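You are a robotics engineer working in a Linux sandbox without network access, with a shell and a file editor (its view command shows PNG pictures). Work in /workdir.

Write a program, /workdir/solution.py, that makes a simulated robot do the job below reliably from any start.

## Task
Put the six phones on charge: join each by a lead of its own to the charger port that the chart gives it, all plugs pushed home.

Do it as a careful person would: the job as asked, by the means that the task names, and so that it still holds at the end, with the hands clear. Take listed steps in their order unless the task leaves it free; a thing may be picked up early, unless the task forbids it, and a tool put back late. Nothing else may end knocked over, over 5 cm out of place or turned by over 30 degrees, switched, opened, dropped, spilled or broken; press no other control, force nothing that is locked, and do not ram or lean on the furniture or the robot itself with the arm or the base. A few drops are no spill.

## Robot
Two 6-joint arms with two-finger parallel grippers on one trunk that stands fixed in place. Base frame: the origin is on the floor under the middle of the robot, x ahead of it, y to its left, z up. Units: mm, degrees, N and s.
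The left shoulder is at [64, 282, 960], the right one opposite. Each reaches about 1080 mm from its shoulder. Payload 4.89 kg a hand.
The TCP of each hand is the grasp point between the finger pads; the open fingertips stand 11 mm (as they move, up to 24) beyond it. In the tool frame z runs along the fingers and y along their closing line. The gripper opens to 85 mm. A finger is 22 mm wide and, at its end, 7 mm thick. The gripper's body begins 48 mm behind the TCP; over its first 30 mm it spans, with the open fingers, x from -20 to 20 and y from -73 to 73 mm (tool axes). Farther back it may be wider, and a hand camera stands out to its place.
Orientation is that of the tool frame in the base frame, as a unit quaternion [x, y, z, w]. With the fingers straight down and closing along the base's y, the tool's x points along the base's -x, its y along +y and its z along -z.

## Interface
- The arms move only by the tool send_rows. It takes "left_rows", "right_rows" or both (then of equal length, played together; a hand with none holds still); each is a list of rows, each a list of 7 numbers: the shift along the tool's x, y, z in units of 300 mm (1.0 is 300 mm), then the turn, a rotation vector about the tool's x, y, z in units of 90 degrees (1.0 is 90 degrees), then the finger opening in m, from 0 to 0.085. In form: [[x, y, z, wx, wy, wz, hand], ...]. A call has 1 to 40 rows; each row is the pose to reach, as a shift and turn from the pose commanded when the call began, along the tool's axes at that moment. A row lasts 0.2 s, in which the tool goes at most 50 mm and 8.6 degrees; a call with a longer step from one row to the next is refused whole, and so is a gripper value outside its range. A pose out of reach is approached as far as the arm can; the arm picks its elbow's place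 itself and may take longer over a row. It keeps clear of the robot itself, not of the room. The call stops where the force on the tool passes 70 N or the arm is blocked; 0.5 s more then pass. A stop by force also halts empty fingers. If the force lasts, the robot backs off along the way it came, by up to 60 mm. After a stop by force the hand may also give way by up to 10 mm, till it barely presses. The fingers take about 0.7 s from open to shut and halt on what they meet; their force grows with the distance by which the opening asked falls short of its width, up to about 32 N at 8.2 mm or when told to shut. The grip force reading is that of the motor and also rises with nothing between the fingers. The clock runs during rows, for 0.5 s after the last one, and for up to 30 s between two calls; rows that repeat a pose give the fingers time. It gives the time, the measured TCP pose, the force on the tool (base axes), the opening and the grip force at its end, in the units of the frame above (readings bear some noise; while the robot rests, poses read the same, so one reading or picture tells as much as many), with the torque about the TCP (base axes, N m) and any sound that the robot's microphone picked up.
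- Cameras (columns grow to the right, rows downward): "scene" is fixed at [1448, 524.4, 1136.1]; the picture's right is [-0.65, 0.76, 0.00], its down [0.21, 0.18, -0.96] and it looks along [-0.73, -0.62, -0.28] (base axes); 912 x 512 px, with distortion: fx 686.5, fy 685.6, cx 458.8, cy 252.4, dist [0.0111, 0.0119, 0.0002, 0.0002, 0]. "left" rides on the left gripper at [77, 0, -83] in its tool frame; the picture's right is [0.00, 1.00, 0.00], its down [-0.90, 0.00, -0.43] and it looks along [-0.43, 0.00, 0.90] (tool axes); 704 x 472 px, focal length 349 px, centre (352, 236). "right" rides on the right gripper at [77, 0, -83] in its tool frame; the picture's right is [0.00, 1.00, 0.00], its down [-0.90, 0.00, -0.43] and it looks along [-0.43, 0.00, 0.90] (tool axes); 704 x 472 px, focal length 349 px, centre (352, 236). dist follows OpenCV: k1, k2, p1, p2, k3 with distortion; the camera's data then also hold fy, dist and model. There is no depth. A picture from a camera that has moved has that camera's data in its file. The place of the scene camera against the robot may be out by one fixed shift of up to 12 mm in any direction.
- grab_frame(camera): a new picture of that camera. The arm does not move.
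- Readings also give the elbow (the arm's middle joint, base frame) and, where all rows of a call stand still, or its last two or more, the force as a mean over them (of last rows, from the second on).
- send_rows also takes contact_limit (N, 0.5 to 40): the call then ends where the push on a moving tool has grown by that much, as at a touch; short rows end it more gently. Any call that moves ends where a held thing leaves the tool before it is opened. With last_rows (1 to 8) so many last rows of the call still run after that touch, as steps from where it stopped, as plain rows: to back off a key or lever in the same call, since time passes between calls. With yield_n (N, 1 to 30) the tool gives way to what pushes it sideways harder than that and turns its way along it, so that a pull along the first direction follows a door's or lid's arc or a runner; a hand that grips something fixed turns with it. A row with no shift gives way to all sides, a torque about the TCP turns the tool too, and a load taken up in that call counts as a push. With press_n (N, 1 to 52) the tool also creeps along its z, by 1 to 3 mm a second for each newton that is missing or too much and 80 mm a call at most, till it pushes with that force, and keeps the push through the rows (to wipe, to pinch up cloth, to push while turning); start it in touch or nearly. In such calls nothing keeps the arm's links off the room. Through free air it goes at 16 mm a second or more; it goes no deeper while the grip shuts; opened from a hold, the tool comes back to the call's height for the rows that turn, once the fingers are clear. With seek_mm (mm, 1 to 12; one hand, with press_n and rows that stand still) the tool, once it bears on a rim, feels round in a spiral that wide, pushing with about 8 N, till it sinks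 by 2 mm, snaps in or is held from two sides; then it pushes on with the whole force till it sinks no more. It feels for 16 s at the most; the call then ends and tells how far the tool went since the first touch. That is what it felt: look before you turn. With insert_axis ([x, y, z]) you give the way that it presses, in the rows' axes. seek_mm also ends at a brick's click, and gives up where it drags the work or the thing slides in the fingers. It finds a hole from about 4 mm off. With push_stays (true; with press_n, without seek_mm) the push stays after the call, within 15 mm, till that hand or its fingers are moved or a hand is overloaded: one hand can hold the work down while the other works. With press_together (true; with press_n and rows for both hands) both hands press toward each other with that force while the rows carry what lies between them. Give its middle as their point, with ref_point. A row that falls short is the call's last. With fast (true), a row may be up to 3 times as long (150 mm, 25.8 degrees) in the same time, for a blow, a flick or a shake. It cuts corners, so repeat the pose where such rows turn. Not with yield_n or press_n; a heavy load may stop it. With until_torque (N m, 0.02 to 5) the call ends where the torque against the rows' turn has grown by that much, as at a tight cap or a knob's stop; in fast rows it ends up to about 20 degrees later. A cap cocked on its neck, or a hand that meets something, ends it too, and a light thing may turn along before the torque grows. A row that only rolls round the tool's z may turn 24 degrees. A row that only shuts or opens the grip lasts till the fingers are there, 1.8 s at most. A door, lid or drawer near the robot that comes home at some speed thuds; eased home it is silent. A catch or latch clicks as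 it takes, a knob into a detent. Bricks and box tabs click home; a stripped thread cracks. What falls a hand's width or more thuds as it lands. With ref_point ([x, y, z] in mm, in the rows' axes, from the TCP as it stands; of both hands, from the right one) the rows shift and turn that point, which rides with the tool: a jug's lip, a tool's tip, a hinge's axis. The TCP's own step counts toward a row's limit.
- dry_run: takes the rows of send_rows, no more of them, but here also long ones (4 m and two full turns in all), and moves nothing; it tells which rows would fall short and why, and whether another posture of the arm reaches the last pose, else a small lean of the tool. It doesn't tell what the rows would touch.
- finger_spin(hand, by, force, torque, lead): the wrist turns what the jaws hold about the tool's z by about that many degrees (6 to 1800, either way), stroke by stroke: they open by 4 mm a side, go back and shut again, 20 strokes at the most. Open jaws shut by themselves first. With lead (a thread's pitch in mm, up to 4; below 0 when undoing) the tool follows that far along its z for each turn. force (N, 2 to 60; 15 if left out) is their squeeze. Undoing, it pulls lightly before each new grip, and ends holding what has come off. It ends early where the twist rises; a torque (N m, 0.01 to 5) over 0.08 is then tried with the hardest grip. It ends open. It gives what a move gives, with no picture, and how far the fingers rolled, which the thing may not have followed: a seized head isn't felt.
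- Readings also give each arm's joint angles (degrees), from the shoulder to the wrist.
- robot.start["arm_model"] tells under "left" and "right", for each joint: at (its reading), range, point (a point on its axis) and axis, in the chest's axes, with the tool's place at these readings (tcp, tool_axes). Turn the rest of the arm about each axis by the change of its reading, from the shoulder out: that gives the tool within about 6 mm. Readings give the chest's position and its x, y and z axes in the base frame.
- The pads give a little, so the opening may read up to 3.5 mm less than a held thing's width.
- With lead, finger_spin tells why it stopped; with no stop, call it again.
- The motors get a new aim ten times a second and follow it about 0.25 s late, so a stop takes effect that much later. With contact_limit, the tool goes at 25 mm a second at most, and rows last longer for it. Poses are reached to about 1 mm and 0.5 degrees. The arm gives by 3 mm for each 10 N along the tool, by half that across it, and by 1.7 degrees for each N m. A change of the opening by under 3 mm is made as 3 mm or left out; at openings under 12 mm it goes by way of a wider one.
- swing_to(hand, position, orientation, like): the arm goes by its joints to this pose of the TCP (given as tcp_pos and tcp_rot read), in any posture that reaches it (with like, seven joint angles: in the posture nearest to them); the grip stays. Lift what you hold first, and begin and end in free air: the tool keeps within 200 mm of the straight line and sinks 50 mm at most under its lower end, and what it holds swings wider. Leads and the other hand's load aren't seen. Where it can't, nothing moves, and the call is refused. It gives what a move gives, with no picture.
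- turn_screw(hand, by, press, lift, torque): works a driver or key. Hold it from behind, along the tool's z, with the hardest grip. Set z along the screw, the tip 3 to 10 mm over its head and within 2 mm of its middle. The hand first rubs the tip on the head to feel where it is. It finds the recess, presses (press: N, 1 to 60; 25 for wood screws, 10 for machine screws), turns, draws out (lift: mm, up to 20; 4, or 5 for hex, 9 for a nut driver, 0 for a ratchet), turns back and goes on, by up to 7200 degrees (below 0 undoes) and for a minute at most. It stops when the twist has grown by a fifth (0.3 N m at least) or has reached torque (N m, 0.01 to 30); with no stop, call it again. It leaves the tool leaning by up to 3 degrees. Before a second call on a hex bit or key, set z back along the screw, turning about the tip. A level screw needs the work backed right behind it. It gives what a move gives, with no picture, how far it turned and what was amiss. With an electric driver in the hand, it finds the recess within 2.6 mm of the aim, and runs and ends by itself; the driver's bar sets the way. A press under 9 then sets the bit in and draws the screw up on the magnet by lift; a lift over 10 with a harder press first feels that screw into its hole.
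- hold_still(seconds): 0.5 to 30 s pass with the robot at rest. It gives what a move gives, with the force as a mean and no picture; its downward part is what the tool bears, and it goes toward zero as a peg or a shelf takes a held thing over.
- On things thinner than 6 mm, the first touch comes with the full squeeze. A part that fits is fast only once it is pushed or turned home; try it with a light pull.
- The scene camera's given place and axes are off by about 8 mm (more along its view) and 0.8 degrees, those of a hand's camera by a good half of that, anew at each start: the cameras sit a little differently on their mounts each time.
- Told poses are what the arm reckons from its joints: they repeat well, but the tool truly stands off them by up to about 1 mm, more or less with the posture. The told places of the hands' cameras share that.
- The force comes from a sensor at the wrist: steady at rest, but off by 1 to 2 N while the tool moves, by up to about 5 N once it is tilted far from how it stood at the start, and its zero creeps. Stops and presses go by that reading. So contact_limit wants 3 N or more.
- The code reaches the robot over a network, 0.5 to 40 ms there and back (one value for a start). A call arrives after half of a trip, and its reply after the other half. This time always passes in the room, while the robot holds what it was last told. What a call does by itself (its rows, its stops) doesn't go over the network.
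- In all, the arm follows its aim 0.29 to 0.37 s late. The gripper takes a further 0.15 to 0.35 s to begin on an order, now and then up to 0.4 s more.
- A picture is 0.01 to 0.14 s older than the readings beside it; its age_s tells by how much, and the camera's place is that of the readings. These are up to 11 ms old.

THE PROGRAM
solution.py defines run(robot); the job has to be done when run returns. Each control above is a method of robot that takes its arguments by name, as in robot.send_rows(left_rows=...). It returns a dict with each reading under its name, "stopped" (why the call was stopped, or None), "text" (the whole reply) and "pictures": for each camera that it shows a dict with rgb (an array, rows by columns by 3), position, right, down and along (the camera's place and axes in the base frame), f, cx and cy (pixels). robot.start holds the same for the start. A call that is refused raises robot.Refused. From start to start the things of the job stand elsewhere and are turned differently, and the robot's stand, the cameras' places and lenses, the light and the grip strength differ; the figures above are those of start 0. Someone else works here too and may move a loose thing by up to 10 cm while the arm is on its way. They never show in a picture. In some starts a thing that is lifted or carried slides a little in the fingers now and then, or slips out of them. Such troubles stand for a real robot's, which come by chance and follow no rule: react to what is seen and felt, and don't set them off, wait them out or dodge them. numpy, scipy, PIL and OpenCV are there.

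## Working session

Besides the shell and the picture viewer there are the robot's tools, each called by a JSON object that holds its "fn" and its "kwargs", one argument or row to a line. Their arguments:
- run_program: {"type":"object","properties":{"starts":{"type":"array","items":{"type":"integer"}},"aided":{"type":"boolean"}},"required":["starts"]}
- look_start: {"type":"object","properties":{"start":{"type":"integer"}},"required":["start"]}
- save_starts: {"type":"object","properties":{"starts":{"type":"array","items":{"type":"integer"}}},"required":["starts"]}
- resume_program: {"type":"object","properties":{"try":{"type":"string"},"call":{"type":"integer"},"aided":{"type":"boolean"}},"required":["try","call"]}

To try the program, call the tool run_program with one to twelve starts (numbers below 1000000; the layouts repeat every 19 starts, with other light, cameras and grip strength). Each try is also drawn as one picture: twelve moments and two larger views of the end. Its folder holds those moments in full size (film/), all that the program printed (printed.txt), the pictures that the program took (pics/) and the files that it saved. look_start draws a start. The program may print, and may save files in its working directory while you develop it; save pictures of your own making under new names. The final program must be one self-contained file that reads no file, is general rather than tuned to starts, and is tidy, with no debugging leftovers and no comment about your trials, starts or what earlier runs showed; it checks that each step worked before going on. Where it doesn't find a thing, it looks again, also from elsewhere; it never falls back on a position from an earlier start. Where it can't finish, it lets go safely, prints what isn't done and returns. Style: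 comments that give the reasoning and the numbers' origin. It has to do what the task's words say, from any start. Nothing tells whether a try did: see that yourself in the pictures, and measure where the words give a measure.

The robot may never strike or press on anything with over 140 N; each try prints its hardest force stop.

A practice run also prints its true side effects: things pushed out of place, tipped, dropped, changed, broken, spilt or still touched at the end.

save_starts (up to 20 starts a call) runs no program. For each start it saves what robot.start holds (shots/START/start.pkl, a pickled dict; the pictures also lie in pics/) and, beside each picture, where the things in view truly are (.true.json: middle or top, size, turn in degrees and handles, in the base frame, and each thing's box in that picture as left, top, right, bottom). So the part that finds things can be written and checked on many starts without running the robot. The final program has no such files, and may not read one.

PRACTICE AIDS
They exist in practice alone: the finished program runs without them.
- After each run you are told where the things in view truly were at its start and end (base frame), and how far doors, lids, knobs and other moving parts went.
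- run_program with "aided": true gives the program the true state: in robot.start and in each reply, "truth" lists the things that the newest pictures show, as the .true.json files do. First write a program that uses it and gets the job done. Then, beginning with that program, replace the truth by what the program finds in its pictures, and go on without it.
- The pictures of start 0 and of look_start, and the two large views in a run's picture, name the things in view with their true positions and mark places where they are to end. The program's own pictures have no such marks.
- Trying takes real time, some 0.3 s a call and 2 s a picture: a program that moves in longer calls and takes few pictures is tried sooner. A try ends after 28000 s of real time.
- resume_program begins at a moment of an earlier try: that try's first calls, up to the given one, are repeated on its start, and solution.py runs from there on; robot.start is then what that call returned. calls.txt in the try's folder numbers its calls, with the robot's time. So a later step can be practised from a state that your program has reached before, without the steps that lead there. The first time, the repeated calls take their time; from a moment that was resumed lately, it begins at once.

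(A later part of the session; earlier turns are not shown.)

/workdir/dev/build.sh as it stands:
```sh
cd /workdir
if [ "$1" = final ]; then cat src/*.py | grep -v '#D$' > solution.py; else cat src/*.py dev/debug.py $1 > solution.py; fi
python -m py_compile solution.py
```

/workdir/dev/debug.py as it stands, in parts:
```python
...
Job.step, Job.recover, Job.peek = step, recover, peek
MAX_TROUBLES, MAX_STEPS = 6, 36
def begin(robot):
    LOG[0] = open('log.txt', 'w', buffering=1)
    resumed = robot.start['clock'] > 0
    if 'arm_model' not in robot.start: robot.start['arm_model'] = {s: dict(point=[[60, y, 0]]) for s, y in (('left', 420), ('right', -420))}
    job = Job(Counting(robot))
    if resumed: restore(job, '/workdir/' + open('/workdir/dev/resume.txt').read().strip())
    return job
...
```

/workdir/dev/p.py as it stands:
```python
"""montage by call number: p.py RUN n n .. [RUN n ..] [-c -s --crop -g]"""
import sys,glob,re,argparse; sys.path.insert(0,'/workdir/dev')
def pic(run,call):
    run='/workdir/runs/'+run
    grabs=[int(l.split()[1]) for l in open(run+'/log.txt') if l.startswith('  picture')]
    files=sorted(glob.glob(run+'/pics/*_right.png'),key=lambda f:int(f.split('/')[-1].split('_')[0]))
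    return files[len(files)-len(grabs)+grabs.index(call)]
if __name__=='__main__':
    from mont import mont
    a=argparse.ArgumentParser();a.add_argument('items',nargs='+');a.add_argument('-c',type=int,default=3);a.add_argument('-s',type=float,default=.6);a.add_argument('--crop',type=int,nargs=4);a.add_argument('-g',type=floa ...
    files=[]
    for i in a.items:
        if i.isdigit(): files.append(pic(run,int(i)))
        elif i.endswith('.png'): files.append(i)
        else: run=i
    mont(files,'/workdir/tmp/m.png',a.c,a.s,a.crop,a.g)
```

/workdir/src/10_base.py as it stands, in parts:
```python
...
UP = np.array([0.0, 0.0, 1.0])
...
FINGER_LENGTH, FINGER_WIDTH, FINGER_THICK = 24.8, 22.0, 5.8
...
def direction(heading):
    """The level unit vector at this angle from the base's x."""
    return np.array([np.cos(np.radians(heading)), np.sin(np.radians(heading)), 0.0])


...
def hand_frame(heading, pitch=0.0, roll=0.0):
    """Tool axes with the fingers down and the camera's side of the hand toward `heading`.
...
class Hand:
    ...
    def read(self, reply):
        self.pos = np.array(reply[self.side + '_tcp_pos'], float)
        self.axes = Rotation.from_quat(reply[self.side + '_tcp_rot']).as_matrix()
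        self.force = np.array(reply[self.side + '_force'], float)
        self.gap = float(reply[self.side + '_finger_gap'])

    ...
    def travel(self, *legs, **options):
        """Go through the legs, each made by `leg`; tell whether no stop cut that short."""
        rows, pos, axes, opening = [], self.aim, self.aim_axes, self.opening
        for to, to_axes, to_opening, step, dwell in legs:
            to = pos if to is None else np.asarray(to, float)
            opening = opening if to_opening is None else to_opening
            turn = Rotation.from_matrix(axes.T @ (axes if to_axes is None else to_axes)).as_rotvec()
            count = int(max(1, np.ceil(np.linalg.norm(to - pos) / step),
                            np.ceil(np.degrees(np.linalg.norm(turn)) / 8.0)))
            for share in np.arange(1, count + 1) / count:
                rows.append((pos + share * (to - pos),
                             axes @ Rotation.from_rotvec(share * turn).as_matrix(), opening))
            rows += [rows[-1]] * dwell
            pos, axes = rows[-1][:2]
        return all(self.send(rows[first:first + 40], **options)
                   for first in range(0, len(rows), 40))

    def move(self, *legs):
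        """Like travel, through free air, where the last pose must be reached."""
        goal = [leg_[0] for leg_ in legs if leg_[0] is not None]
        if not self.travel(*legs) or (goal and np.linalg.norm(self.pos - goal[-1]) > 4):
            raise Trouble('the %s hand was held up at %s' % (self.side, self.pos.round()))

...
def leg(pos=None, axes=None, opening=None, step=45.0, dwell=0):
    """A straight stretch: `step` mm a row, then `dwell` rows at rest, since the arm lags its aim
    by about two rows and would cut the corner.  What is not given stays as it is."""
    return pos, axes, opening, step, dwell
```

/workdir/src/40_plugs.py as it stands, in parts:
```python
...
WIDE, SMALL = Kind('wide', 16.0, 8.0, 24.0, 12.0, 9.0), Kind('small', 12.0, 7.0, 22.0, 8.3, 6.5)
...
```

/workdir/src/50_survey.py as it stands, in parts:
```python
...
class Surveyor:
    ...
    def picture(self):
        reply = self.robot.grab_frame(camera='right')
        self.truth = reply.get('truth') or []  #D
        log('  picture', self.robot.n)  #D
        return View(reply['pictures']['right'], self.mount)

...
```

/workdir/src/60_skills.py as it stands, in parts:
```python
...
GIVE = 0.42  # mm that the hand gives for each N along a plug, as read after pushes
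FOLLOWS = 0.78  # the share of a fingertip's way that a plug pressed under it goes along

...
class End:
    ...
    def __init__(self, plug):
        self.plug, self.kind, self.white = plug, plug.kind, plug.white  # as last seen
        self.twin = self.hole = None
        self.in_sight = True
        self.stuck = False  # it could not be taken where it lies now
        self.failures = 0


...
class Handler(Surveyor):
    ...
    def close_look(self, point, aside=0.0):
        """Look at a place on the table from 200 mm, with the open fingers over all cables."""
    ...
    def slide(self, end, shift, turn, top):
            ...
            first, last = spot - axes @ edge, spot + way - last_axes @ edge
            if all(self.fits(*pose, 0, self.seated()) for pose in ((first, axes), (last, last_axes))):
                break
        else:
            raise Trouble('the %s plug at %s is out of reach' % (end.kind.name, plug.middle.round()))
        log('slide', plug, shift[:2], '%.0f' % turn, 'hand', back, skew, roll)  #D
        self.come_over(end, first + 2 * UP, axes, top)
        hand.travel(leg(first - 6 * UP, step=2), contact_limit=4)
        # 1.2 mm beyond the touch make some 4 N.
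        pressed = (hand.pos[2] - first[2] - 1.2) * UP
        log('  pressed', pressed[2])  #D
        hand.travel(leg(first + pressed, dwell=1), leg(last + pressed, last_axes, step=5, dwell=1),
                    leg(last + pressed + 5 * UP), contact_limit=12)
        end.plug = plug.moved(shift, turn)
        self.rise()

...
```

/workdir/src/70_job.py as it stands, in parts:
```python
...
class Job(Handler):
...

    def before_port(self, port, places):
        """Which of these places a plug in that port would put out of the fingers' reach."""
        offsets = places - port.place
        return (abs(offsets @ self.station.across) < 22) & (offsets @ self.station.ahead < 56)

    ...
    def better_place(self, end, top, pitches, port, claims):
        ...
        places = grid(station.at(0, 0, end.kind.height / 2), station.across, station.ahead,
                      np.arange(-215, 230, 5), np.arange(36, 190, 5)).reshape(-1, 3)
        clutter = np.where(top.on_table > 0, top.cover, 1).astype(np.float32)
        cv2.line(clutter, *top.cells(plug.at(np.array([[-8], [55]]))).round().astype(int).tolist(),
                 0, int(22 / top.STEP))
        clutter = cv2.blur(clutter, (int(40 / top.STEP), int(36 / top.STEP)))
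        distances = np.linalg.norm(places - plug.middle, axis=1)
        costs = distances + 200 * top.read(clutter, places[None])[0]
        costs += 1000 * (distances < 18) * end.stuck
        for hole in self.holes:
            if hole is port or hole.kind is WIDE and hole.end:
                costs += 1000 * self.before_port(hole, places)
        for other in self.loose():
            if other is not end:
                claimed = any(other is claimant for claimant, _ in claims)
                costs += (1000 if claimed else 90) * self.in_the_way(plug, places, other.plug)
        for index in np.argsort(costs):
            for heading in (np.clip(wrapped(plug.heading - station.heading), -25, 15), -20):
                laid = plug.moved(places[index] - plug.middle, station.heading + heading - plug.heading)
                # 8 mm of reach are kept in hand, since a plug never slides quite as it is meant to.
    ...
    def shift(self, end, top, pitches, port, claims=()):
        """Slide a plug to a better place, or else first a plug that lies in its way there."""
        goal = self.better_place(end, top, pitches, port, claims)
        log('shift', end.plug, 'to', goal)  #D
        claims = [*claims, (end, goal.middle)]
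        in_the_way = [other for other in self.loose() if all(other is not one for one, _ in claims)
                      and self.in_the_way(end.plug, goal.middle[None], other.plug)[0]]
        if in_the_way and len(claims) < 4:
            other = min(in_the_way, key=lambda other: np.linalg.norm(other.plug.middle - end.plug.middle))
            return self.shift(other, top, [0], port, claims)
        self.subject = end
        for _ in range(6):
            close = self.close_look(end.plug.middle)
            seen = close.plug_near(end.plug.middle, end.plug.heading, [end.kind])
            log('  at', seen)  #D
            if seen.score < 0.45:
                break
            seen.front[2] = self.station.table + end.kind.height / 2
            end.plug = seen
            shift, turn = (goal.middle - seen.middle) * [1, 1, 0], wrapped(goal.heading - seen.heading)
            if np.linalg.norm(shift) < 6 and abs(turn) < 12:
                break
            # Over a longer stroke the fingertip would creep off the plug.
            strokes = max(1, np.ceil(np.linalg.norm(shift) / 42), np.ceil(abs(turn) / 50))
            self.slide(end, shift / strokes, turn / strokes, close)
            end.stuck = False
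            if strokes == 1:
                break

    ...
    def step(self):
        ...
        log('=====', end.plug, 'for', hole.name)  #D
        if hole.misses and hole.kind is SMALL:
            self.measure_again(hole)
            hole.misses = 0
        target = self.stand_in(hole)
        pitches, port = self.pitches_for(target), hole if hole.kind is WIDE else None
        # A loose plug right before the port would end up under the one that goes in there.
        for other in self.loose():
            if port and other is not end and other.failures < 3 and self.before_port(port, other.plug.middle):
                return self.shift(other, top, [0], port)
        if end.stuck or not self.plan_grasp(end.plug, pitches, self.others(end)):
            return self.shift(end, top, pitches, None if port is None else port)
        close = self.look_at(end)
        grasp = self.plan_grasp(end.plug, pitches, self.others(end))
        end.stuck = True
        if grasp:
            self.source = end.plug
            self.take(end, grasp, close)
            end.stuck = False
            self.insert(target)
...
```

{"fn": "run_program", "kwargs": {
  "starts": [0]
}}

```text
start 0: the program ran to its end; ended at 442 s after 261 calls; force stops 0; side effects: none; picture: runs/020_start0/film.png
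truly, at the start (base frame, mm): white charging lead middle [959.0, 71.0, 743.0]; wide white plug middle [1016.0, -26.0, 744.0], turned -160.0 degrees; small white plug middle [985.0, -38.0, 743.0], turned -156.0 degrees; black charging lead middle [918.0, 75.0, 743.0]; wide black plug middle [933.0, -40.0, 744.0], turned -174.0 degrees; small black plug middle [888.0, -30.0, 743.0], turned 176.0 degrees; white charging lead middle [819.0, 74.0, 743.0]; wide white plug middle [851.0, -33.0, 744.0], turned -174.0 degrees; small white plug middle [817.0, -38.0, 743.0], turned -178.0 degrees; black charging lead middle [786.0, 133.0, 743.0]; wide black plug middle [790.0, 19.0, 745.0], turned 170.0 degrees; small black plug middle [754.0, 27.0, 743.0], turned 171.0 degrees; white charging lead middle [724.0, 67.0, 742.0]; wide white plug middle [737.0, -45.0, 744.0], turned 177.0 degrees; small white plug middle [699.0, -43.0, 743.0], turned 177.0 degrees; black charging lead middle [669.0, 177.0, 741.0]
truly, at the end (base frame, mm): white charging lead middle [959.0, 71.0, 743.0]; wide white plug middle [1016.0, -26.0, 744.0], turned -160.0 degrees; small white plug middle [985.0, -38.0, 743.0], turned -156.0 degrees; black charging lead middle [918.0, 75.0, 743.0]; wide black plug middle [933.0, -40.0, 744.0], turned -174.0 degrees; small black plug middle [888.0, -30.0, 743.0], turned 176.0 degrees; white charging lead middle [827.0, 80.0, 743.0]; wide white plug middle [851.0, -33.0, 744.0], turned -174.0 degrees; small white plug middle [820.0, -29.0, 743.0], turned -177.0 degrees; black charging lead middle [794.0, 65.0, 748.0]; wide black plug middle [771.0, -71.0, 766.0], turned 180.0 degrees; small black plug middle [737.0, 13.0, 743.0], turned 174.0 degrees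; white charging lead middle [640.0, 6.0, 765.0]; wide white plug middle [723.0, -70.0, 766.0], turned -180.0 degrees; small white plug middle [600.0, -118.0, 808.0], turned 180.0 degrees; black charging lead middle [637.0, -6.0, 766.0]
ABORT
Not done: ['port 1', 'port 2', 'port 3', 'phone 3 in the rack', 'phone 4 in the rack', 'phone 5 in the rack', 'phone 6 in the rack'] troubles 0 []
```

```bash
cd /workdir; python dev/s.py 020_start0 | head -16 | cut -c1-260
```

```text
S21[23] wb(677,56,84 q0.73)>port6[25][27] q0.74 z746.4 t-2.2 take0,0,0 e-22 ins[36] t5.4 OK [ 0.5 -1.8 -0.5]
S41[43] sb(617,59,29 q0.70)>phone2 shift sb(617,59,29>(620,53,65[45] @618,58,30 q0.68 sl0,15,0 e16
S50[52] sb(614,58,30 q0.70)>phone2[54][56] q0.68 z745.9 t0.7 take10,0,0 e22 ins[65] t3.1 OK [ 1. -1.9 -0.2]
S70[72] ww(736,-53,87 q0.69)>port5[74][76] q0.72 z747.7 t-2.5 take0,0,0 e22 ins[85] t4.5 OK [ 0.2 -2.1 -0.3]
S90[92] sw(698,-52,92 q0.74)>phone1[94][96] q0.74 z746.7 t-2.4 take0,0,0 e0 ins[105] t3.2 OK [ 0.2 -1.1 -0.7]
S110[112] wb(789,10,82 q0.72)>port4[114][116] q0.73 z746.3 t2.3 take0,0,0 e-22 ins[125] t4.6 OK [ 0.5 -2.2 -0.1]
S130[132] ww(852,-41,96 q0.71)>port3 shift sw(817,-47,92>(820,-33,92[134] @817,-48,92 q0.75 sl0,0,0 e16
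S139[141] ww(852,-41,96 q0.71)>port3 shift sw(819,-42,93>(820,-33,93[143] @819,-42,93 q0.75 sl0,0,0 e-22
S148[150] ww(852,-41,96 q0.72)>port3 shift sw(821,-38,94>(820,-33,94[152] @821,-38,94 q0.75
S152[154] ww(852,-41,96 q0.71)>port3 shift sw(821,-38,93>(820,-33,93[156] @821,-38,93 q0.75
S156[158] ww(852,-41,96 q0.71)>port3 shift sw(821,-38,94>(820,-33,94[160] @820,-38,93 q0.75
S160[162] ww(852,-41,96 q0.70)>port3 shift sw(821,-38,94>(820,-33,94[164] @820,-38,93 q0.75
S164[166] ww(852,-41,96 q0.70)>port3 shift sw(821,-38,94>(820,-33,94[168] @820,-38,93 q0.74
S168[170] ww(852,-41,96 q0.71)>port3 shift sw(821,-38,94>(820,-33,94[172] @820,-38,93 q0.76
S172[174] ww(852,-41,96 q0.71)>port3 shift sw(821,-38,94>(820,-33,94[176] @821,-38,94 q0.75
```

```bash
cd /workdir; grep -A9 '^slide' runs/020_start0/log.txt | cut -c1-125 | grep -v 'gap 85\|^over\|picture'; python dev/p.py 020_start0 43 45 54 132 134 152 -c 3 -s 0.7
```

```text
slide sb(618,58,30 q0.68) [-2.8 -0.5] 35 hand 0 15 0
    r 10 aim [635.3  49.6 808.9] at [635.5  49.9 809.7] F [ 0.2 -0.1  0. ] gap 0.0 t 79.2  
    r 14 aim [627.2  63.5 773.9] at [627.3  63.2 774.3] F [ 0.6  0.3 -0.2] gap 0.0 t 82.7  
  entry 16 [ 0.1 -0.3  0.4]
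    r 5 aim [627.2  63.5 765.9] at [627.3  63.1 771.3] F [ 0.2 -0.2  1.5] gap 0.0 t 84.2 stopped in row 5 (right hand): the f
  pressed -1.8000000000000227
    r 9 aim [623.7  62.8 775.1] at [623.3  63.2 775.1] F [ 0.1  0.  -0.2] gap 0.0 t 86.7  
    r 6 aim [623.3  63.7 856.9] at [622.9  63.5 856.3] F [ 0.2  0.1 -0.1] gap 0.0 t 88.6  
-- state 50
--
slide sw(817,-48,92 q0.75) [ 3.1 15. ] -0 hand 0 0 0
    r 5 aim [831.9 -36.1 808.9] at [831.8 -36.3 809.2] F [ 0.3  0.2 -0.2] gap 0.0 t 240.6  
    r 14 aim [815.9 -36.7 773.9] at [816.4 -36.7 774.4] F [ 0.3 -0.7 -0.2] gap 0.0 t 244.1  
  entry 16 [0.5 0.  0.5]
    r 5 aim [815.9 -36.7 765.9] at [816.7 -36.4 771.4] F [-0.1 -0.7  0.8] gap 0.0 t 245.6 stopped in row 5 (right hand): the 
  pressed -1.7
    r 8 aim [819.8 -17.5 775.2] at [819.2 -18.  774.7] F [ 0.1 -0.1 -0.4] gap 0.0 t 247.9  
    r 5 aim [819.2 -18.  856.9] at [819.5 -18.  857. ] F [ 0.2 -0.2 -0.5] gap 0.0 t 249.6  
-- state 139
--
slide sw(819,-42,93 q0.75) [1.4 9.4] 1 hand 0 0 0
    r 5 aim [795.8 -32.2 808.9] at [795.7 -31.9 808.7] F [-0.3 -0.2 -0.1] gap 0.0 t 258.6  
    r 14 aim [817.8 -31.1 773.9] at [817.3 -31.4 773.6] F [-0.4 -0.3  0. ] gap 0.0 t 262.1  
  entry -22 [-0.5 -0.3 -0.3]
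    r 4 aim [817.8 -31.1 765.9] at [817.3 -31.3 771.4] F [ 0.2 -0.3  1.1] gap 0.0 t 263.5 stopped in row 4 (right hand): the 
  pressed -1.7
    r 7 aim [819.6 -19.  775.2] at [819.6 -19.2 774.7] F [ 0.3 -0.3 -0.1] gap 0.0 t 265.6  
    r 5 aim [819.6 -19.2 856.9] at [819.6 -19.1 857. ] F [-0.1 -0.2 -0.6] gap 0.0 t 267.4  
-- state 148
```

View /workdir/tmp/m.png

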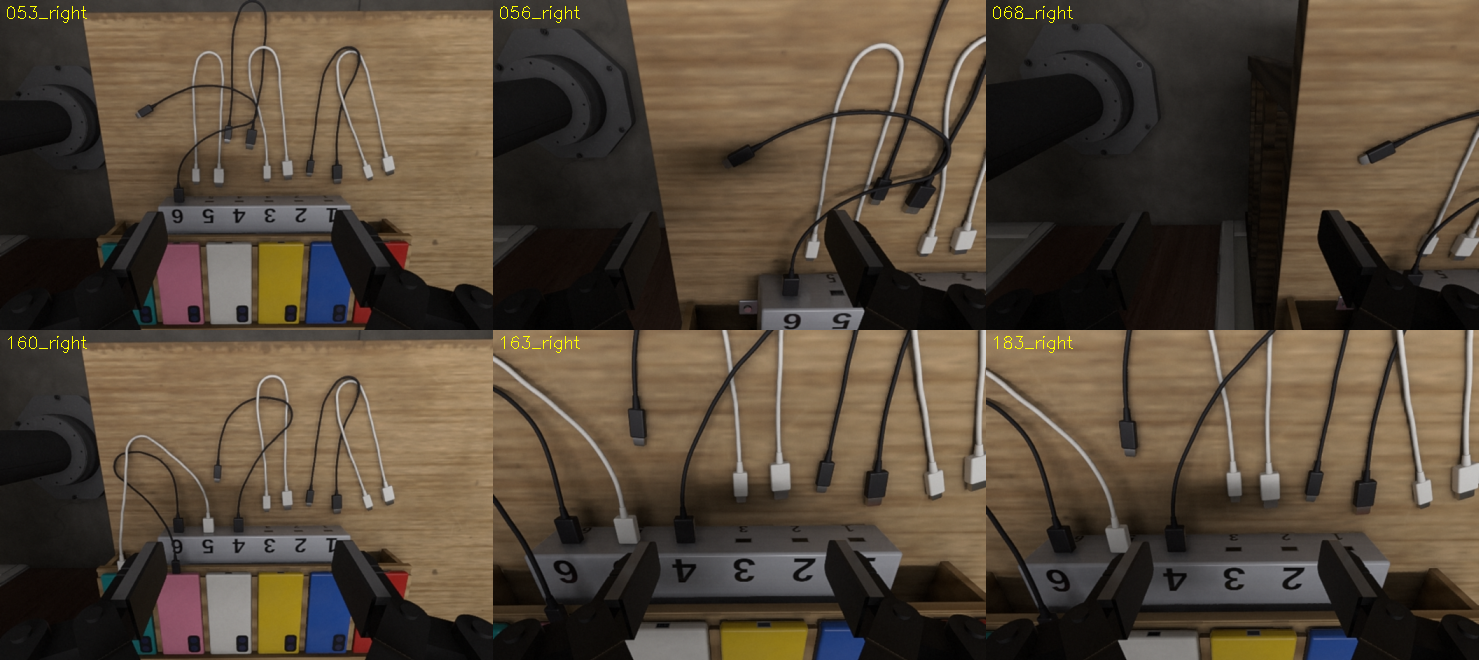

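```bash
cd /workdir; cat > dev/x2.py <<'E'

def run(robot):
    job = begin(robot)
    hand, st = job.hand, job.station
    def truth(near):
        job.picture()
        t = min((t for t in job.truth if 'plug' in t['name']), key=lambda t: np.linalg.norm(np.array(t['centre'][:2]) - near[:2]))
        return np.array(t['centre'], float), (t['yaw'] - 90) % 360
    c = np.array([737., -45, 744])
    job.close_look(c)
    for shift, depth, step, roll in (((0, 30), 1.2, 5, 0), ((0, -30), 1.2, 5, 0), ((0, 30), 3, 5, 0), ((0, -30), 3, 12, 0), ((0, 30), 1.2, 2, 0), ((0, -30), 1.2, 5, 12), ((0, 30), 3, 5, 12), ((20, 0), 1.2, 5, 12), ((-20, 0), 3, 5, 12), ((0, -30), 0.6, 5, 12)):
        c, h = truth(c)
        axes = hand_frame(h, 0, roll)
        at = c + 4.5 * direction(h); at[2] = st.table + 8
        pos = at - axes @ [0, -np.sign(roll) * FINGER_THICK, FINGER_LENGTH]
        hand.move(leg(pos + 6 * UP, axes, 0, step=20, dwell=2))
        hand.travel(leg(pos - 3 * UP, step=2), contact_limit=4)
        pos[2] = hand.pos[2] - depth
        hand.travel(leg(pos, dwell=2), leg(pos + [*shift, 0], step=step, dwell=2))
        F = hand.force.copy()
        c1, h1 = truth(c + [*shift, 0])
        hand.travel(leg(hand.pos + 15 * UP, step=8, dwell=2))
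        c2, h2 = truth(c1)
        print(shift, depth, step, roll, 'F', F, 'held', (c1 - c)[:2], h1 - h, 'free', (c2 - c)[:2], h2 - h)
        c = c2
E
echo runs/020_start0/state_021.pkl > dev/resume.txt; sh dev/build.sh dev/x2.py
```

```text
(no output)
```

{"fn": "resume_program", "kwargs": {
  "try": "020_start0",
  "call": 21,
  "aided": true
}}

```text
start 0: the program ran to its end; ended at 112 s after 72 calls; force stops 0; side effects: none; picture: runs/021_start0/film.png
truly, at the start (base frame, mm): white charging lead middle [959.0, 71.0, 743.0]; wide white plug middle [1016.0, -26.0, 744.0], turned -160.0 degrees; small white plug middle [985.0, -38.0, 743.0], turned -156.0 degrees; black charging lead middle [918.0, 75.0, 743.0]; wide black plug middle [933.0, -40.0, 744.0], turned -174.0 degrees; small black plug middle [888.0, -30.0, 743.0], turned 176.0 degrees; white charging lead middle [819.0, 74.0, 743.0]; wide white plug middle [851.0, -33.0, 744.0], turned -174.0 degrees; small white plug middle [817.0, -38.0, 743.0], turned -178.0 degrees; black charging lead middle [786.0, 133.0, 743.0]; wide black plug middle [790.0, 19.0, 745.0], turned 170.0 degrees; small black plug middle [754.0, 27.0, 743.0], turned 171.0 degrees; white charging lead middle [724.0, 67.0, 742.0]; wide white plug middle [737.0, -45.0, 744.0], turned 177.0 degrees; small white plug middle [699.0, -43.0, 743.0], turned 177.0 degrees; black charging lead middle [669.0, 177.0, 741.0]
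truly, at the end (base frame, mm): white charging lead middle [959.0, 71.0, 743.0]; wide white plug middle [1016.0, -26.0, 744.0], turned -160.0 degrees; small white plug middle [985.0, -38.0, 743.0], turned -156.0 degrees; black charging lead middle [918.0, 75.0, 743.0]; wide black plug middle [933.0, -40.0, 744.0], turned -174.0 degrees; small black plug middle [888.0, -30.0, 743.0], turned 176.0 degrees; white charging lead middle [819.0, 74.0, 743.0]; wide white plug middle [851.0, -33.0, 744.0], turned -174.0 degrees; small white plug middle [817.0, -38.0, 743.0], turned -178.0 degrees; black charging lead middle [785.0, 133.0, 743.0]; wide black plug middle [790.0, 19.0, 745.0], turned 170.0 degrees; small black plug middle [757.0, 27.0, 743.0], turned 178.0 degrees; white charging lead middle [716.0, 73.0, 742.0]; wide white plug middle [742.0, -34.0, 744.0], turned 180.0 degrees; small white plug middle [699.0, -43.0, 743.0], turned 177.0 degrees; black charging lead middle [669.0, 177.0, 741.0]
(0, 30) 1.2 5 0 F [-1.3 -1.7  4.4] held [1. 9.] -1.0 free [1. 8.] -1.0
(0, -30) 1.2 5 0 F [-0.1  1.   3.8] held [ 0. -9.] 1.0 free [ 0. -9.] 1.0
(0, 30) 3 5 0 F [ 0.5 -4.1  7.3] held [ 2. 10.] 0.0 free [ 2. 11.] 0.0
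(0, -30) 3 12 0 F [-1.7  1.6  7.3] held [ 1. -8.] 0.0 free [ 1. -8.] 1.0
(0, 30) 1.2 2 0 F [ 0.3 -2.1  3.2] held [ 0. 29.] 0.0 free [ 0. 26.] -4.0
(0, -30) 1.2 5 12 F [-0.8  4.4  7.8] held [  2. -15.] 5.0 free [  2. -16.] 5.0
(0, 30) 3 5 12 F [ 0.2 -3.9  7.9] held [ 3. 12.] 2.0 free [ 3. 13.] 2.0
(20, 0) 1.2 5 12 F [-0.1  0.6  0.5] held [ 5. -2.] 1.0 free [ 5. -2.] 1.0
(-20, 0) 3 5 12 F [ 2.4 -0.3  6.3] held [-11.  -1.] -5.0 free [-10.  -2.] -6.0
(0, -30) 0.6 5 12 F [-0.6  1.8  4.5] held [  1. -10.] 2.0 free [  1. -10.] 4.0
```

```bash
cd /workdir
python - <<'E'
s=open('src/10_base.py').read()
s=s.replace("np.ceil(np.degrees(np.linalg.norm(turn)) / 8.0)))","np.ceil(np.degrees(np.linalg.norm(turn)) / min(8.0, 2 * step))))")
s=s.replace('''"""A straight stretch: `step` mm a row, then `dwell` rows at rest, since the arm lags its aim
    by about two rows and would cut the corner.  What is not given stays as it is."""''','''"""A straight stretch: `step` mm (or twice as many degrees) a row, then `dwell` rows at rest,
    since the arm lags its aim by about two rows and would cut the corner.  What is not given stays
    as it is."""''')
open('src/10_base.py','w').write(s)
s=open('src/60_skills.py').read()
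s=s.replace("FOLLOWS = 0.78  # the share of a fingertip's way that a plug pressed under it goes along","FOLLOWS = 0.92  # the share of a fingertip's way that a plug pressed under it goes along")
s=s.replace("""        # 1.2 mm beyond the touch make some 4 N.""","""        # 1.2 mm beyond the touch make some 4 N.  At over 10 mm a second the fingertip would skid.""")
s=s.replace("leg(last + pressed, last_axes, step=5, dwell=1),","leg(last + pressed, last_axes, step=1.8, dwell=2),")
s=s.replace("""        hand.travel(leg(first + pressed, dwell=1), leg(last + pressed, last_axes, step=1.8, dwell=2),
                    leg(last + pressed + 5 * UP), contact_limit=12)""","""        hand.travel(leg(first + pressed, dwell=1), leg(last + pressed, last_axes, step=1.8, dwell=2),
                    leg(last + pressed + 5 * UP), contact_limit=12)""")
open('src/60_skills.py','w').write(s)
s=open('src/70_job.py').read()
s=s.replace("def before_port(self, port, places):","def before_port(self, port, places, margin=0.0):")
s=s.replace("(abs(offsets @ self.station.across) < 22) & (offsets @ self.station.ahead < 56)","(abs(offsets @ self.station.across) < 21 + margin) & (offsets @ self.station.ahead < 53 + margin)")
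s=s.replace("""            if hole is port or hole.kind is WIDE and hole.end:
                costs += 1000 * self.before_port(hole, places)""","""            if hole is port or hole.kind is WIDE and hole.end:
                costs += 1000 * self.before_port(hole, places, 9)""")
s=s.replace("costs += 1000 * (distances < 18) * end.stuck","costs += 1000 * (distances < 15)")
s=s.replace("""            if np.linalg.norm(shift) < 6 and abs(turn) < 12:
                break
""","")
s=s.replace("np.ceil(np.linalg.norm(shift) / 42)","np.ceil(np.linalg.norm(shift) / 56)")
s=s.replace("""        self.subject = end
        for _ in range(6):""","""        self.subject = end
        end.shifts += 1
        for _ in range(5):""")
s=s.replace("other.failures < 3 and self.before_port","other.shifts < 3 and self.before_port")
s=s.replace("None if port is None else port","None")
open('src/70_job.py','w').write(s)
s=open('src/60_skills.py').read()
s=s.replace("        self.failures = 0\n","        self.failures = self.shifts = 0\n")
open('src/60_skills.py','w').write(s)
E
sed -i 's/^MAX_TROUBLES, MAX_STEPS = 6, 36/MAX_TROUBLES, MAX_STEPS = 6, 32/' dev/debug.py; sh dev/build.sh
```

```text
(no output)
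```

{"fn": "run_program", "kwargs": {
  "starts": [0,1,3,4]
}}

```text
start 0: the program ran to its end; ended at 853 s after 423 calls; force stops 0; side effects: none; picture: runs/022_start0/film.png
truly, at the start (base frame, mm): white charging lead middle [959.0, 71.0, 743.0]; wide white plug middle [1016.0, -26.0, 744.0], turned -160.0 degrees; small white plug middle [985.0, -38.0, 743.0], turned -156.0 degrees; black charging lead middle [918.0, 75.0, 743.0]; wide black plug middle [933.0, -40.0, 744.0], turned -174.0 degrees; small black plug middle [888.0, -30.0, 743.0], turned 176.0 degrees; white charging lead middle [819.0, 74.0, 743.0]; wide white plug middle [851.0, -33.0, 744.0], turned -174.0 degrees; small white plug middle [817.0, -38.0, 743.0], turned -178.0 degrees; black charging lead middle [786.0, 133.0, 743.0]; wide black plug middle [790.0, 19.0, 745.0], turned 170.0 degrees; small black plug middle [754.0, 27.0, 743.0], turned 171.0 degrees; white charging lead middle [724.0, 67.0, 742.0]; wide white plug middle [737.0, -45.0, 744.0], turned 177.0 degrees; small white plug middle [699.0, -43.0, 743.0], turned 177.0 degrees; black charging lead middle [669.0, 177.0, 741.0]
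truly, at the end (base frame, mm): white charging lead middle [868.0, 48.0, 747.0]; wide white plug middle [935.0, 6.0, 744.0], turned -160.0 degrees; small white plug middle [962.0, -43.0, 743.0], turned -130.0 degrees; black charging lead middle [808.0, -8.0, 775.0]; wide black plug middle [866.0, -69.0, 765.0], turned -174.0 degrees; small black plug middle [755.0, -118.0, 809.0], turned 180.0 degrees; white charging lead middle [843.0, 38.0, 747.0]; wide white plug middle [819.0, -70.0, 766.0], turned 180.0 degrees; small white plug middle [811.0, -63.0, 743.0], turned 167.0 degrees; black charging lead middle [825.0, -3.0, 760.0]; wide black plug middle [771.0, -71.0, 766.0], turned 180.0 degrees; small black plug middle [833.0, -118.0, 808.0], turned -180.0 degrees; white charging lead middle [640.0, 6.0, 766.0]; wide white plug middle [723.0, -70.0, 766.0], turned 180.0 degrees; small white plug middle [600.0, -117.0, 810.0], turned -180.0 degrees; black charging lead middle [637.0, -5.0, 766.0]
ABORT
Not done: ['port 1', 'phone 5 in the rack', 'phone 6 in the rack'] troubles 0 []

start 1: the program ran to its end; ended at 584 s after 328 calls; force stops 0; side effects: none; picture: runs/022_start1/film.png
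truly, at the start (base frame, mm): white charging lead middle [968.0, 90.0, 743.0]; wide white plug middle [1025.0, -8.0, 744.0], turned -162.0 degrees; small white plug middle [982.0, -22.0, 743.0], turned -164.0 degrees; black charging lead middle [977.0, 25.0, 743.0]; wide black plug middle [981.0, -89.0, 744.0], turned 170.0 degrees; small black plug middle [944.0, -81.0, 743.0], turned 179.0 degrees; white charging lead middle [866.0, 73.0, 743.0]; wide white plug middle [854.0, -34.0, 744.0], turned 161.0 degrees; small white plug middle [809.0, -30.0, 743.0], turned 152.0 degrees; black charging lead middle [838.0, 22.0, 742.0]; wide black plug middle [798.0, -77.0, 744.0], turned 147.0 degrees; small black plug middle [761.0, -66.0, 743.0], turned 151.0 degrees; white charging lead middle [689.0, 49.0, 742.0]; wide white plug middle [719.0, -60.0, 744.0], turned -174.0 degrees; small white plug middle [681.0, -63.0, 743.0], turned -174.0 degrees; black charging lead middle [613.0, 19.0, 742.0]
truly, at the end (base frame, mm): white charging lead middle [787.0, -2.0, 752.0]; wide white plug middle [894.0, 54.0, 747.0], turned -70.0 degrees; small white plug middle [893.0, -43.0, 745.0], turned -105.0 degrees; black charging lead middle [802.0, -42.0, 766.0]; wide black plug middle [867.0, -121.0, 766.0], turned -180.0 degrees; white charging lead middle [844.0, -15.0, 747.0]; wide white plug middle [819.0, -121.0, 766.0], turned 180.0 degrees; small white plug middle [797.0, -113.0, 743.0], turned 159.0 degrees; black charging lead middle [831.0, -51.0, 764.0]; wide black plug middle [772.0, -120.0, 766.0], turned 176.0 degrees; small black plug middle [834.0, -168.0, 808.0], turned 180.0 degrees; white charging lead middle [641.0, -45.0, 766.0]; wide white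 plug middle [723.0, -121.0, 766.0], turned -180.0 degrees; small white plug middle [600.0, -168.0, 809.0], turned 180.0 degrees; black charging lead middle [624.0, -67.0, 766.0]; wide black plug middle [675.0, -121.0, 766.0], turned -180.0 degrees
ABORT
Not done: ['port 1', 'phone 5 in the rack', 'phone 6 in the rack'] troubles 0 []

start 3: the program ran to its end; ended at 709 s after 440 calls; force stops 0; side effects: ch lead3 c is still touched; picture: runs/022_start3/film.png
truly, at the start (base frame, mm): white charging lead middle [967.0, 76.0, 743.0]; wide white plug middle [1035.0, -13.0, 744.0], turned -155.0 degrees; small white plug middle [1001.0, -32.0, 743.0], turned -153.0 degrees; black charging lead middle [953.0, 125.0, 743.0]; wide black plug middle [927.0, 4.0, 744.0], turned 158.0 degrees; small black plug middle [891.0, 45.0, 743.0], turned 167.0 degrees; white charging lead middle [830.0, 113.0, 742.0]; wide white plug middle [845.0, 1.0, 744.0], turned 178.0 degrees; small white plug middle [807.0, 3.0, 743.0], turned 178.0 degrees; black charging lead middle [737.0, 84.0, 742.0]; wide black plug middle [773.0, -23.0, 744.0], turned -171.0 degrees; small black plug middle [736.0, -28.0, 743.0], turned -171.0 degrees; white charging lead middle [669.0, 100.0, 742.0]; wide white plug middle [700.0, -8.0, 744.0], turned -174.0 degrees; small white plug middle [662.0, -12.0, 743.0], turned -174.0 degrees; black charging lead middle [570.0, 140.0, 741.0]
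truly, at the end (base frame, mm): white charging lead middle [967.0, 76.0, 743.0]; wide white plug middle [1035.0, -13.0, 744.0], turned -155.0 degrees; small white plug middle [1001.0, -32.0, 743.0], turned -153.0 degrees; black charging lead middle [953.0, 125.0, 743.0]; wide black plug middle [927.0, 4.0, 744.0], turned 158.0 degrees; small black plug middle [891.0, 45.0, 743.0], turned 166.0 degrees; white charging lead middle [843.0, 62.0, 747.0]; wide white plug middle [819.0, -71.0, 766.0], turned 180.0 degrees; small white plug middle [806.0, 2.0, 743.0], turned -173.0 degrees; black charging lead middle [835.0, 3.0, 772.0]; wide black plug middle [771.0, -71.0, 766.0], turned 180.0 degrees; small black plug middle [833.0, -109.0, 809.0], turned -180.0 degrees; white charging lead middle [725.0, 56.0, 747.0]; wide white plug middle [722.0, -70.0, 766.0], turned -178.0 degrees; small white plug middle [621.0, 9.0, 743.0], turned 138.0 degrees; black charging lead middle [616.0, -69.0, 789.0]
ABORT
Not done: ['port 1', 'port 2', 'phone 1 in the rack', 'phone 3 in the rack', 'phone 4 in the rack', 'phone 5 in the rack', 'phone 6 in the rack'] troubles 7 []

start 4: the program ran to its end; ended at 905 s after 545 calls; force stops 0; side effects: ch lead1 c is still touched; picture: runs/022_start4/film.png
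truly, at the start (base frame, mm): white charging lead middle [1032.0, -73.0, 742.0]; wide white plug middle [1059.0, -183.0, 744.0], turned -176.0 degrees; small white plug middle [1021.0, -185.0, 743.0], turned -176.0 degrees; black charging lead middle [953.0, 16.0, 742.0]; wide black plug middle [909.0, -88.0, 744.0], turned 147.0 degrees; small black plug middle [877.0, -67.0, 743.0], turned 147.0 degrees; white charging lead middle [805.0, -17.0, 742.0]; wide white plug middle [847.0, -119.0, 744.0], turned -171.0 degrees; small white plug middle [814.0, -132.0, 743.0], turned -172.0 degrees; black charging lead middle [763.0, -13.0, 743.0]; wide black plug middle [767.0, -127.0, 744.0], turned 178.0 degrees; small black plug middle [732.0, -118.0, 743.0], turned 169.0 degrees; white charging lead middle [688.0, -25.0, 742.0]; wide white plug middle [690.0, -138.0, 744.0], turned 172.0 degrees; small white plug middle [653.0, -132.0, 743.0], turned 172.0 degrees; black charging lead middle [563.0, 26.0, 742.0]
truly, at the end (base frame, mm): white charging lead middle [1032.0, -73.0, 742.0]; wide white plug middle [1059.0, -183.0, 744.0], turned -176.0 degrees; small white plug middle [1021.0, -185.0, 743.0], turned -176.0 degrees; black charging lead middle [792.0, -85.0, 767.0]; wide black plug middle [867.0, -171.0, 766.0], turned -180.0 degrees; small black plug middle [754.0, -203.0, 807.0], turned 180.0 degrees; white charging lead middle [821.0, -44.0, 747.0]; wide white plug middle [819.0, -170.0, 766.0], turned 180.0 degrees; small white plug middle [811.0, -125.0, 743.0], turned -155.0 degrees; black charging lead middle [773.0, -44.0, 748.0]; wide black plug middle [771.0, -170.0, 766.0], turned 180.0 degrees; small black plug middle [727.0, -126.0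, 743.0], turned 180.0 degrees; white charging lead middle [627.0, -101.0, 766.0]; wide white plug middle [722.0, -170.0, 767.0], turned -178.0 degrees; small white plug middle [600.0, -218.0, 809.0], turned -180.0 degrees; black charging lead middle [632.0, -107.0, 771.0]
ABORT
Not done: ['port 1', 'phone 3 in the rack', 'phone 4 in the rack', 'phone 5 in the rack', 'phone 6 in the rack'] troubles 7 []
```

```bash
cd /workdir; python dev/s.py 022_start0 130 | cut -c1-230 | head -16; python dev/s.py 022_start1 130 | cut -c1-230 | head -13
```

```text
S130[132] ww(852,-42,96 q0.70)>port3 shift sw(817,-47,92>(815,-23,92[134] @817,-47,92 q0.74 sl0,0,0 e-16
S139[141] ww(852,-41,96 q0.71)>port3[143][145] q0.74 z746.9 t-2.7 take0,0,0 e22 ins[154] t4.4 OK [ 0.4 -1.9 0.1]
S159[161] sb(724,-3,73 q0.70)>phone4[163][165] q0.73 z745.0 t-1.0 take0,0,0 e16 ins[174] t2.6 OK [-0.4 -1.5 -0.2]
S179[181] HIDDEN sw(813,-41,108 q0.54) wb(934,-49,96 q0.68)>port2[183][185] q0.74 z747.1 t-3.4 take0,15,4 e-22 ins[194] t3.9 OK [ 0.3 -1.8 -0.8]
S199[201] HIDDEN sw(813,-41,108 q0.54) sb(887,-42,107 q0.62)>phone3[203][205] q0.69 z744.9 t-3.2 take-5,0,0 e0 ins[214] t3.1 OK [-0. -1.7 -0.2]
S219[221] HIDDEN sw(813,-41,108 q0.54) ww(1016,-27,148 q0.72)>port1 shift ww(1016,-27,148>(925,-13,70[223] @1016,-28,147 q0.78 sl0,-15,30 e-16[230] @976,-22,124 q0.74 sl0,0,24 e16[237] @962,-24,114 q0.51 sl0,0,18 e-28
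S242[244] HIDDEN sw(813,-41,108 q0.54) ww(950,-21,108 q0.58)>port1 shift ww(950,-21,108>(920,2,70[246] @950,-21,108 q0.61 sl0,0,18 e-28
S251[253] HIDDEN sw(813,-41,108 q0.54) ww(951,-13,115 q0.69)>port1 shift ww(951,-13,115>(920,2,70[255] @951,-13,115 q0.71 sl0,0,18 e-16
S260[262] HIDDEN sw(813,-41,108 q0.54) ww(949,-13,114 q0.67)>port1 shift ww(949,-13,114>(920,2,70[264] @949,-14,113 q0.70 sl0,0,18 e-28
S269[271] HIDDEN sw(813,-41,108 q0.54) ww(939,-10,103 q0.59)>port1 shift ww(939,-10,103>(920,2,70[273] @939,-10,102 q0.62 sl0,0,18 e16
S278[280] HIDDEN sw(813,-41,108 q0.54) ww(945,-9,113 q0.66)>port1 shift ww(945,-9,113>(920,2,70[282] @945,-10,113 q0.64 sl0,0,18 e-28
S287[289] HIDDEN sw(813,-41,108 q0.54) ww(942,-8,112 q0.65)>port1 shift ww(942,-8,112>(920,2,70[291] @942,-9,112 q0.64 sl0,0,18 e16
S296[298] HIDDEN sw(813,-41,108 q0.54) ww(942,-9,112 q0.64)>port1 shift ww(942,-9,112>(920,2,70[300] @941,-10,111 q0.63 sl0,0,18 e16
S305[307] HIDDEN sw(813,-41,108 q0.54) ww(937,-10,104 q0.59)>port1 shift ww(937,-10,104>(920,2,70[309] @937,-10,104 q0.62 sl0,0,18 e16
S314[316] HIDDEN sw(813,-41,108 q0.54) ww(942,-9,112 q0.63)>port1 shift ww(942,-9,112>(920,2,70[318] @942,-10,112 q0.62 sl0,0,18 e16

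S141[143] sb(755,-93,95 q0.75)>phone4[145][147] q0.79 z745.0 t-2.7 take0,0,0 e-16 ins[156] t3.7 OK [-0.6 -1.6 -0.2]
S161[163] wb(981,-97,81 q0.73)>port2 shift wb(981,-97,81>(879,-78,81 shift sb(944,-90,90>(887,-32,70[165] @944,-90,90 q0.79 sl0,0,12 e-16[172] @915,-63,78 q0.77 sl0,0,6 e-16
S177[179] wb(982,-97,81 q0.71)>port2 shift wb(982,-97,81>(961,-103,70 shift sw(986,-30,109>(918,-72,105[181] @986,-31,108 q0.62 sl0,0,24 e-22[188] @949,-51,96 q0.76 sl0,0,18 e16
S193[195] wb(982,-97,82 q0.72)>port2 shift wb(982,-97,82>(961,-103,70[197] @981,-96,82 q0.71 sl0,15,18 e-22
S202[204] wb(963,-102,74 q0.72)>port2[206][208] q0.72 z747.0 t-2.6 take-5,15,2 e-22 ins[217] t3.3 r6.3 r10.2 OK [-1.5 -1.2 0.3]
S224[226] sb(877,-41,69 q0.74)>phone3[228][230] q0.78 z744.1 t-1.8 take0,0,0 e-16 ins[239] t1.6 t3.3 OK(1, 0) [ 0.4 -0.7 -0.4]
S247[249] HIDDEN ww(1045,-47,130 q0.57) ww(1045,-47,130 q0.57)>port1 shift ww(1045,-47,130>(951,-73,70[251] @1049,-62,130 q0.00
S251[253] HIDDEN ww(1045,-47,130 q0.57) ww(1045,-47,130 q0.57)>port1 shift ww(1045,-47,130>(951,-73,70[255] @1043,-67,130 q0.00
S255[257] HIDDEN ww(1045,-47,130 q0.57) ww(1045,-47,130 q0.57)>port1 shift ww(1045,-47,130>(951,-73,70[259] @1043,-67,130 q0.00
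S259[261] HIDDEN ww(1045,-47,130 q0.57) ww(1045,-47,130 q0.57)>port1 shift ww(1045,-47,130>(951,-73,70[263] @1043,-67,130 q0.00
S263[265] HIDDEN ww(1045,-47,130 q0.57) ww(1045,-47,130 q0.57)>port1 shift ww(1045,-47,130>(951,-73,70[267] @1043,-67,130 q0.00
S267[269] HIDDEN ww(1045,-47,130 q0.57) ww(1045,-47,130 q0.57)>port1 shift ww(1045,-47,130>(951,-73,70[271] @1043,-67,130 q0.00
```

```bash
cd /workdir; python dev/s.py 022_start3 | cut -c1-260; python dev/s.py 022_start4 | cut -c1-260
```

```text
S21[23] wb(637,39,114 q0.71)>port6[25][27] q0.73 z745.5 t-4.0 take0,0,0 e-22 ins[36] t3.1 OK [ 0.4 -0.5 0.2]
S41[43] sb(588,15,51 q0.69)>phone2[45][47] q0.73 z742.9 t0.8 take0,0,0 e16 ins[56] t2.2 t2.2 t0.8 t0.8 t2.3 OK(0, -1) [ 0.5 -0.8 -0.5]
S73[75] ww(700,-16,96 q0.69)>port5 shift sb(736,-37,99>(736,-18,99[77] @736,-37,99 q0.76 sl0,0,0 e16
S82[84] ww(700,-16,96 q0.69)>port5[86][88] q0.71 z745.1 t-2.4 take0,0,0 e-16 ins[97] t3.3 OK [ 0.4 -1.1 -0.3]
S102[104] sw(658,-23,76 q0.59)>phone1[106][108] q0.67 z743.9 t0.5 take0,0,0 e-22 ins[117] t1.4 t1.6 t0.0 t-0.0 t1.6 t0.2 t0.3 t1.1 t0.2[143] TROUBLE the plug does not go into phone 1 in the rack put down sw(659,-24,78 q0.67)
S150[152] sw(642,-20,66 q0.57)>phone1[154][156] socket [-195.5 -48.3 70. ] 0.41[158][160] q0.58 z754.2 t2.8 take0,0,0 e16 TROUBLE the fingers closed to 0.0 mm on the small plug
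S168[170] sw(620,-7,54 q0.61)>phone1 shift sw(620,-7,54>(625,8,65[172] @621,-8,57 q0.64 sl0,0,0 e28
S177[179] sw(620,2,54 q0.61)>phone1[181][183] q0.62 z743.8 t-0.1 take0,0,0 e16 ins[192] t0.5 t0.5 t-0.7 t-0.8 t1.0 t-0.6 t-0.5 t-0.6 t-0.5[218] TROUBLE the plug does not go into phone 1 in the rack put down sw(621,3,55 q0.62)
S225[227] sw(620,4,54 q0.69)>phone1[229][231] socket [-195.2 -48.5 70. ] 0.46[233][235] q0.73 z744.0 t-0.4 take0,0,0 e16 ins[244] t-2.0 t-1.4 t-0.1 t-0.4 t1.2 t-0.1 t-0.1 t-0.1 t-0.0[270] TROUBLE the plug does not go into phone 1 in the rack put down sw(620,3,
S277[279] sw(619,4,55 q0.73)>phone1[281][283] socket [-194.7 -48.5 70. ] 0.42[285][287] q0.73 z744.0 t0.4 take0,0,0 e16 ins[296] t1.2 t0.7 t0.5 t0.0 t1.2 t0.2 t0.3 t1.4 t0.8[322] TROUBLE the plug does not go into phone 1 in the rack put down sw(620,3,56 q0.73)
S329[331] HIDDEN sb(733,-22,80 q0.70) wb(774,-31,93 q0.71)>port4[333][335] q0.75 z745.2 t-3.0 take0,0,0 e-22 ins[344] t4.4 OK [ 0. -0.9 -0.2]
S349[351] HIDDEN sb(733,-22,80 q0.70) ww(846,-7,89 q0.68)>port3[353][355] q0.70 z745.8 t-2.3 take0,0,0 e22 ins[364] t3.7 OK [ 0.1 -1.2 -0.1]
S369[371] HIDDEN sb(733,-22,80 q0.70) sb(733,-22,80 q0.70)>phone4[373][375] q0.56 z746.0 t-5.8 take0,0,0 e16 ins[384] t0.1 t-0.6 t-0.7 t0.8 t1.0 t-0.5 t-0.3 t0.4 t-0.3[410] TROUBLE the plug does not go into phone 4 in the rack put down sb(733,-25,88 q0.56)
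S417[419] sb(730,-29,88 q0.52)>phone4[421][423] socket [ 38.8 -48.5 70. ] 0.59[425][427] q0.58 z742.3 t6.2 take0,0,0 e16 ins[436] t-2.4[438] TROUBLE the plug does not go into phone 4 in the rack[440]

S21[23] wb(621,-78,109 q0.71)>port6 shift ww(688,-146,81>(702,-138,81[25] @689,-147,82 q0.77 sl0,0,0 e22
S30[32] wb(621,-78,109 q0.71)>port6[34][36] q0.72 z744.8 t-4.4 take0,0,0 e22 ins[45] t3.6 OK [ 0.1 -1.2 -0.5]
S50[52] sb(575,-98,46 q0.72)>phone2[54][56] q0.72 z743.1 t-0.2 take0,0,0 e16 ins[65] t2.6 OK [ 0.3 -1.1 -0.1]
S70[72] ww(702,-138,81 q0.77)>port5[74][76] q0.77 z744.0 t-1.5
S76[78] ww(702,-138,80 q0.77)>port5 shift ww(702,-138,80>(697,-123,80[80] @703,-138,81 q0.79 sl0,0,0 e-22
S85[87] ww(695,-122,79 q0.77)>port5[89][91] q0.79 z743.8 t-1.8 take0,0,0 e16 ins[100] t4.4 OK [ 0. -2.1 -0.2]
S105[107] sw(650,-140,79 q0.76)>phone1[109][111] q0.76 z743.2 t-0.2 take0,0,0 e16 ins[120] t2.4 OK [-0.1 -0.6 -0.1]
S125[127] wb(766,-135,88 q0.71)>port4[129][131] q0.76 z743.9 t-2.6 take0,0,0 e22 ins[140] t3.8 OK [-0.2 -1.4 -0.3]
S145[147] ww(848,-126,100 q0.77)>port3 shift sw(814,-139,98>(816,-122,98[149] @814,-140,98 q0.80 sl0,0,0 e16
S154[156] ww(848,-126,101 q0.77)>port3[158][160] q0.78 z744.6 t-2.5 take0,0,0 e22 ins[169] t3.4 OK [-0.2 -1.2 -0.3]
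S174[176] sb(729,-126,80 q0.72)>phone4[178][180] q0.76 z742.8 t-1.5 take0,0,0 e16 ins[189] t0.9 t1.1 t-0.1 t0.1 t1.1 t0.2 t0.3 t0.9 t0.6[215] TROUBLE the plug does not go into phone 4 in the rack put down sb(730,-126,80 q0.76)
S222[224] sb(729,-127,81 q0.74)>phone4[226][228] socket [ 38.8 -50. 70. ] 0.93[230][232] q0.76 z743.2 t-1.0 take0,0,0 e16 ins[241] t0.2 t0.2 t-1.1 t-0.9 t0.3 t-0.9 t-0.8 t0.1 t-1.0[267] TROUBLE the plug does not go into phone 4 in the rack put down sb(729,-128
S274[276] sb(729,-129,84 q0.67)>phone4[278][280] socket [ 38.7 -49.2 70. ] 0.88[282][284] q0.77 z742.4 t-0.6 take0,0,0 e16 ins[293] t1.0 t0.4 t-0.1 t1.3 t1.3 t-0.1 t-0.1 t1.0 t0.7[319] TROUBLE the plug does not go into phone 4 in the rack put down sb(729,-129,
S326[328] sb(727,-131,86 q0.72)>phone4[330][332] socket [ 38.5 -49.5 70. ] 0.99[334][336] q0.76 z743.6 t-1.1 take0,0,0 e16 ins[345] t0.9 t-0.3 t-0.1 t0.9 t0.7 t1.4 t-0.3 t0.7 t-0.1[371] TROUBLE the plug does not go into phone 4 in the rack put down sb(728,-131
S378[380] sb(726,-131,87 q0.74)>phone4[382][384] socket [ 38.7 -49.5 70. ] 0.89[386][388] q0.76 z742.6 t-0.3 take0,0,0 e16 ins[397] t0.7 t-0.4 t-0.6 t-0.4 t0.8 t1.3 t-0.5 t0.3 t-0.4[423] TROUBLE the plug does not go into phone 4 in the rack put down sb(727,-13
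S430[432] sb(727,-132,90 q0.69)>phone4[434][436] socket [ 38.7 -49.7 70. ] 0.82[438][440] q0.77 z742.7 t-0.2 take0,0,0 e16 ins[449] t0.9 t-0.1 t-0.0 t-0.1 t1.1 t-0.1 t0.1 t0.7 t0.0[475] TROUBLE the plug does not go into phone 4 in the rack put down sb(727,-133
S482[484] wb(904,-94,58 q0.72)>port2[486][488] q0.74 z745.1 t-2.5 take0,0,0 e-22 ins[497] t3.8 OK [ 0.2 -1.7 -0.2]
S502[504] sb(872,-74,59 q0.73)>phone3[506][508] q0.74 z742.3 t-1.0 take0,0,0 e16 ins[517] t2.1 t1.0 t0.8 t2.1 t0.9 t2.0 t1.0 t1.0 t0.7[543] TROUBLE the plug does not go into phone 3 in the rack[545]
```

```bash
cd /workdir; python dev/p.py 022_start0 141 161 181 201 221 244 022_start1 163 179 204 226 249 253 -c 4 -s 0.85 --crop 150 0 650 330
```

```text
(no output)
```

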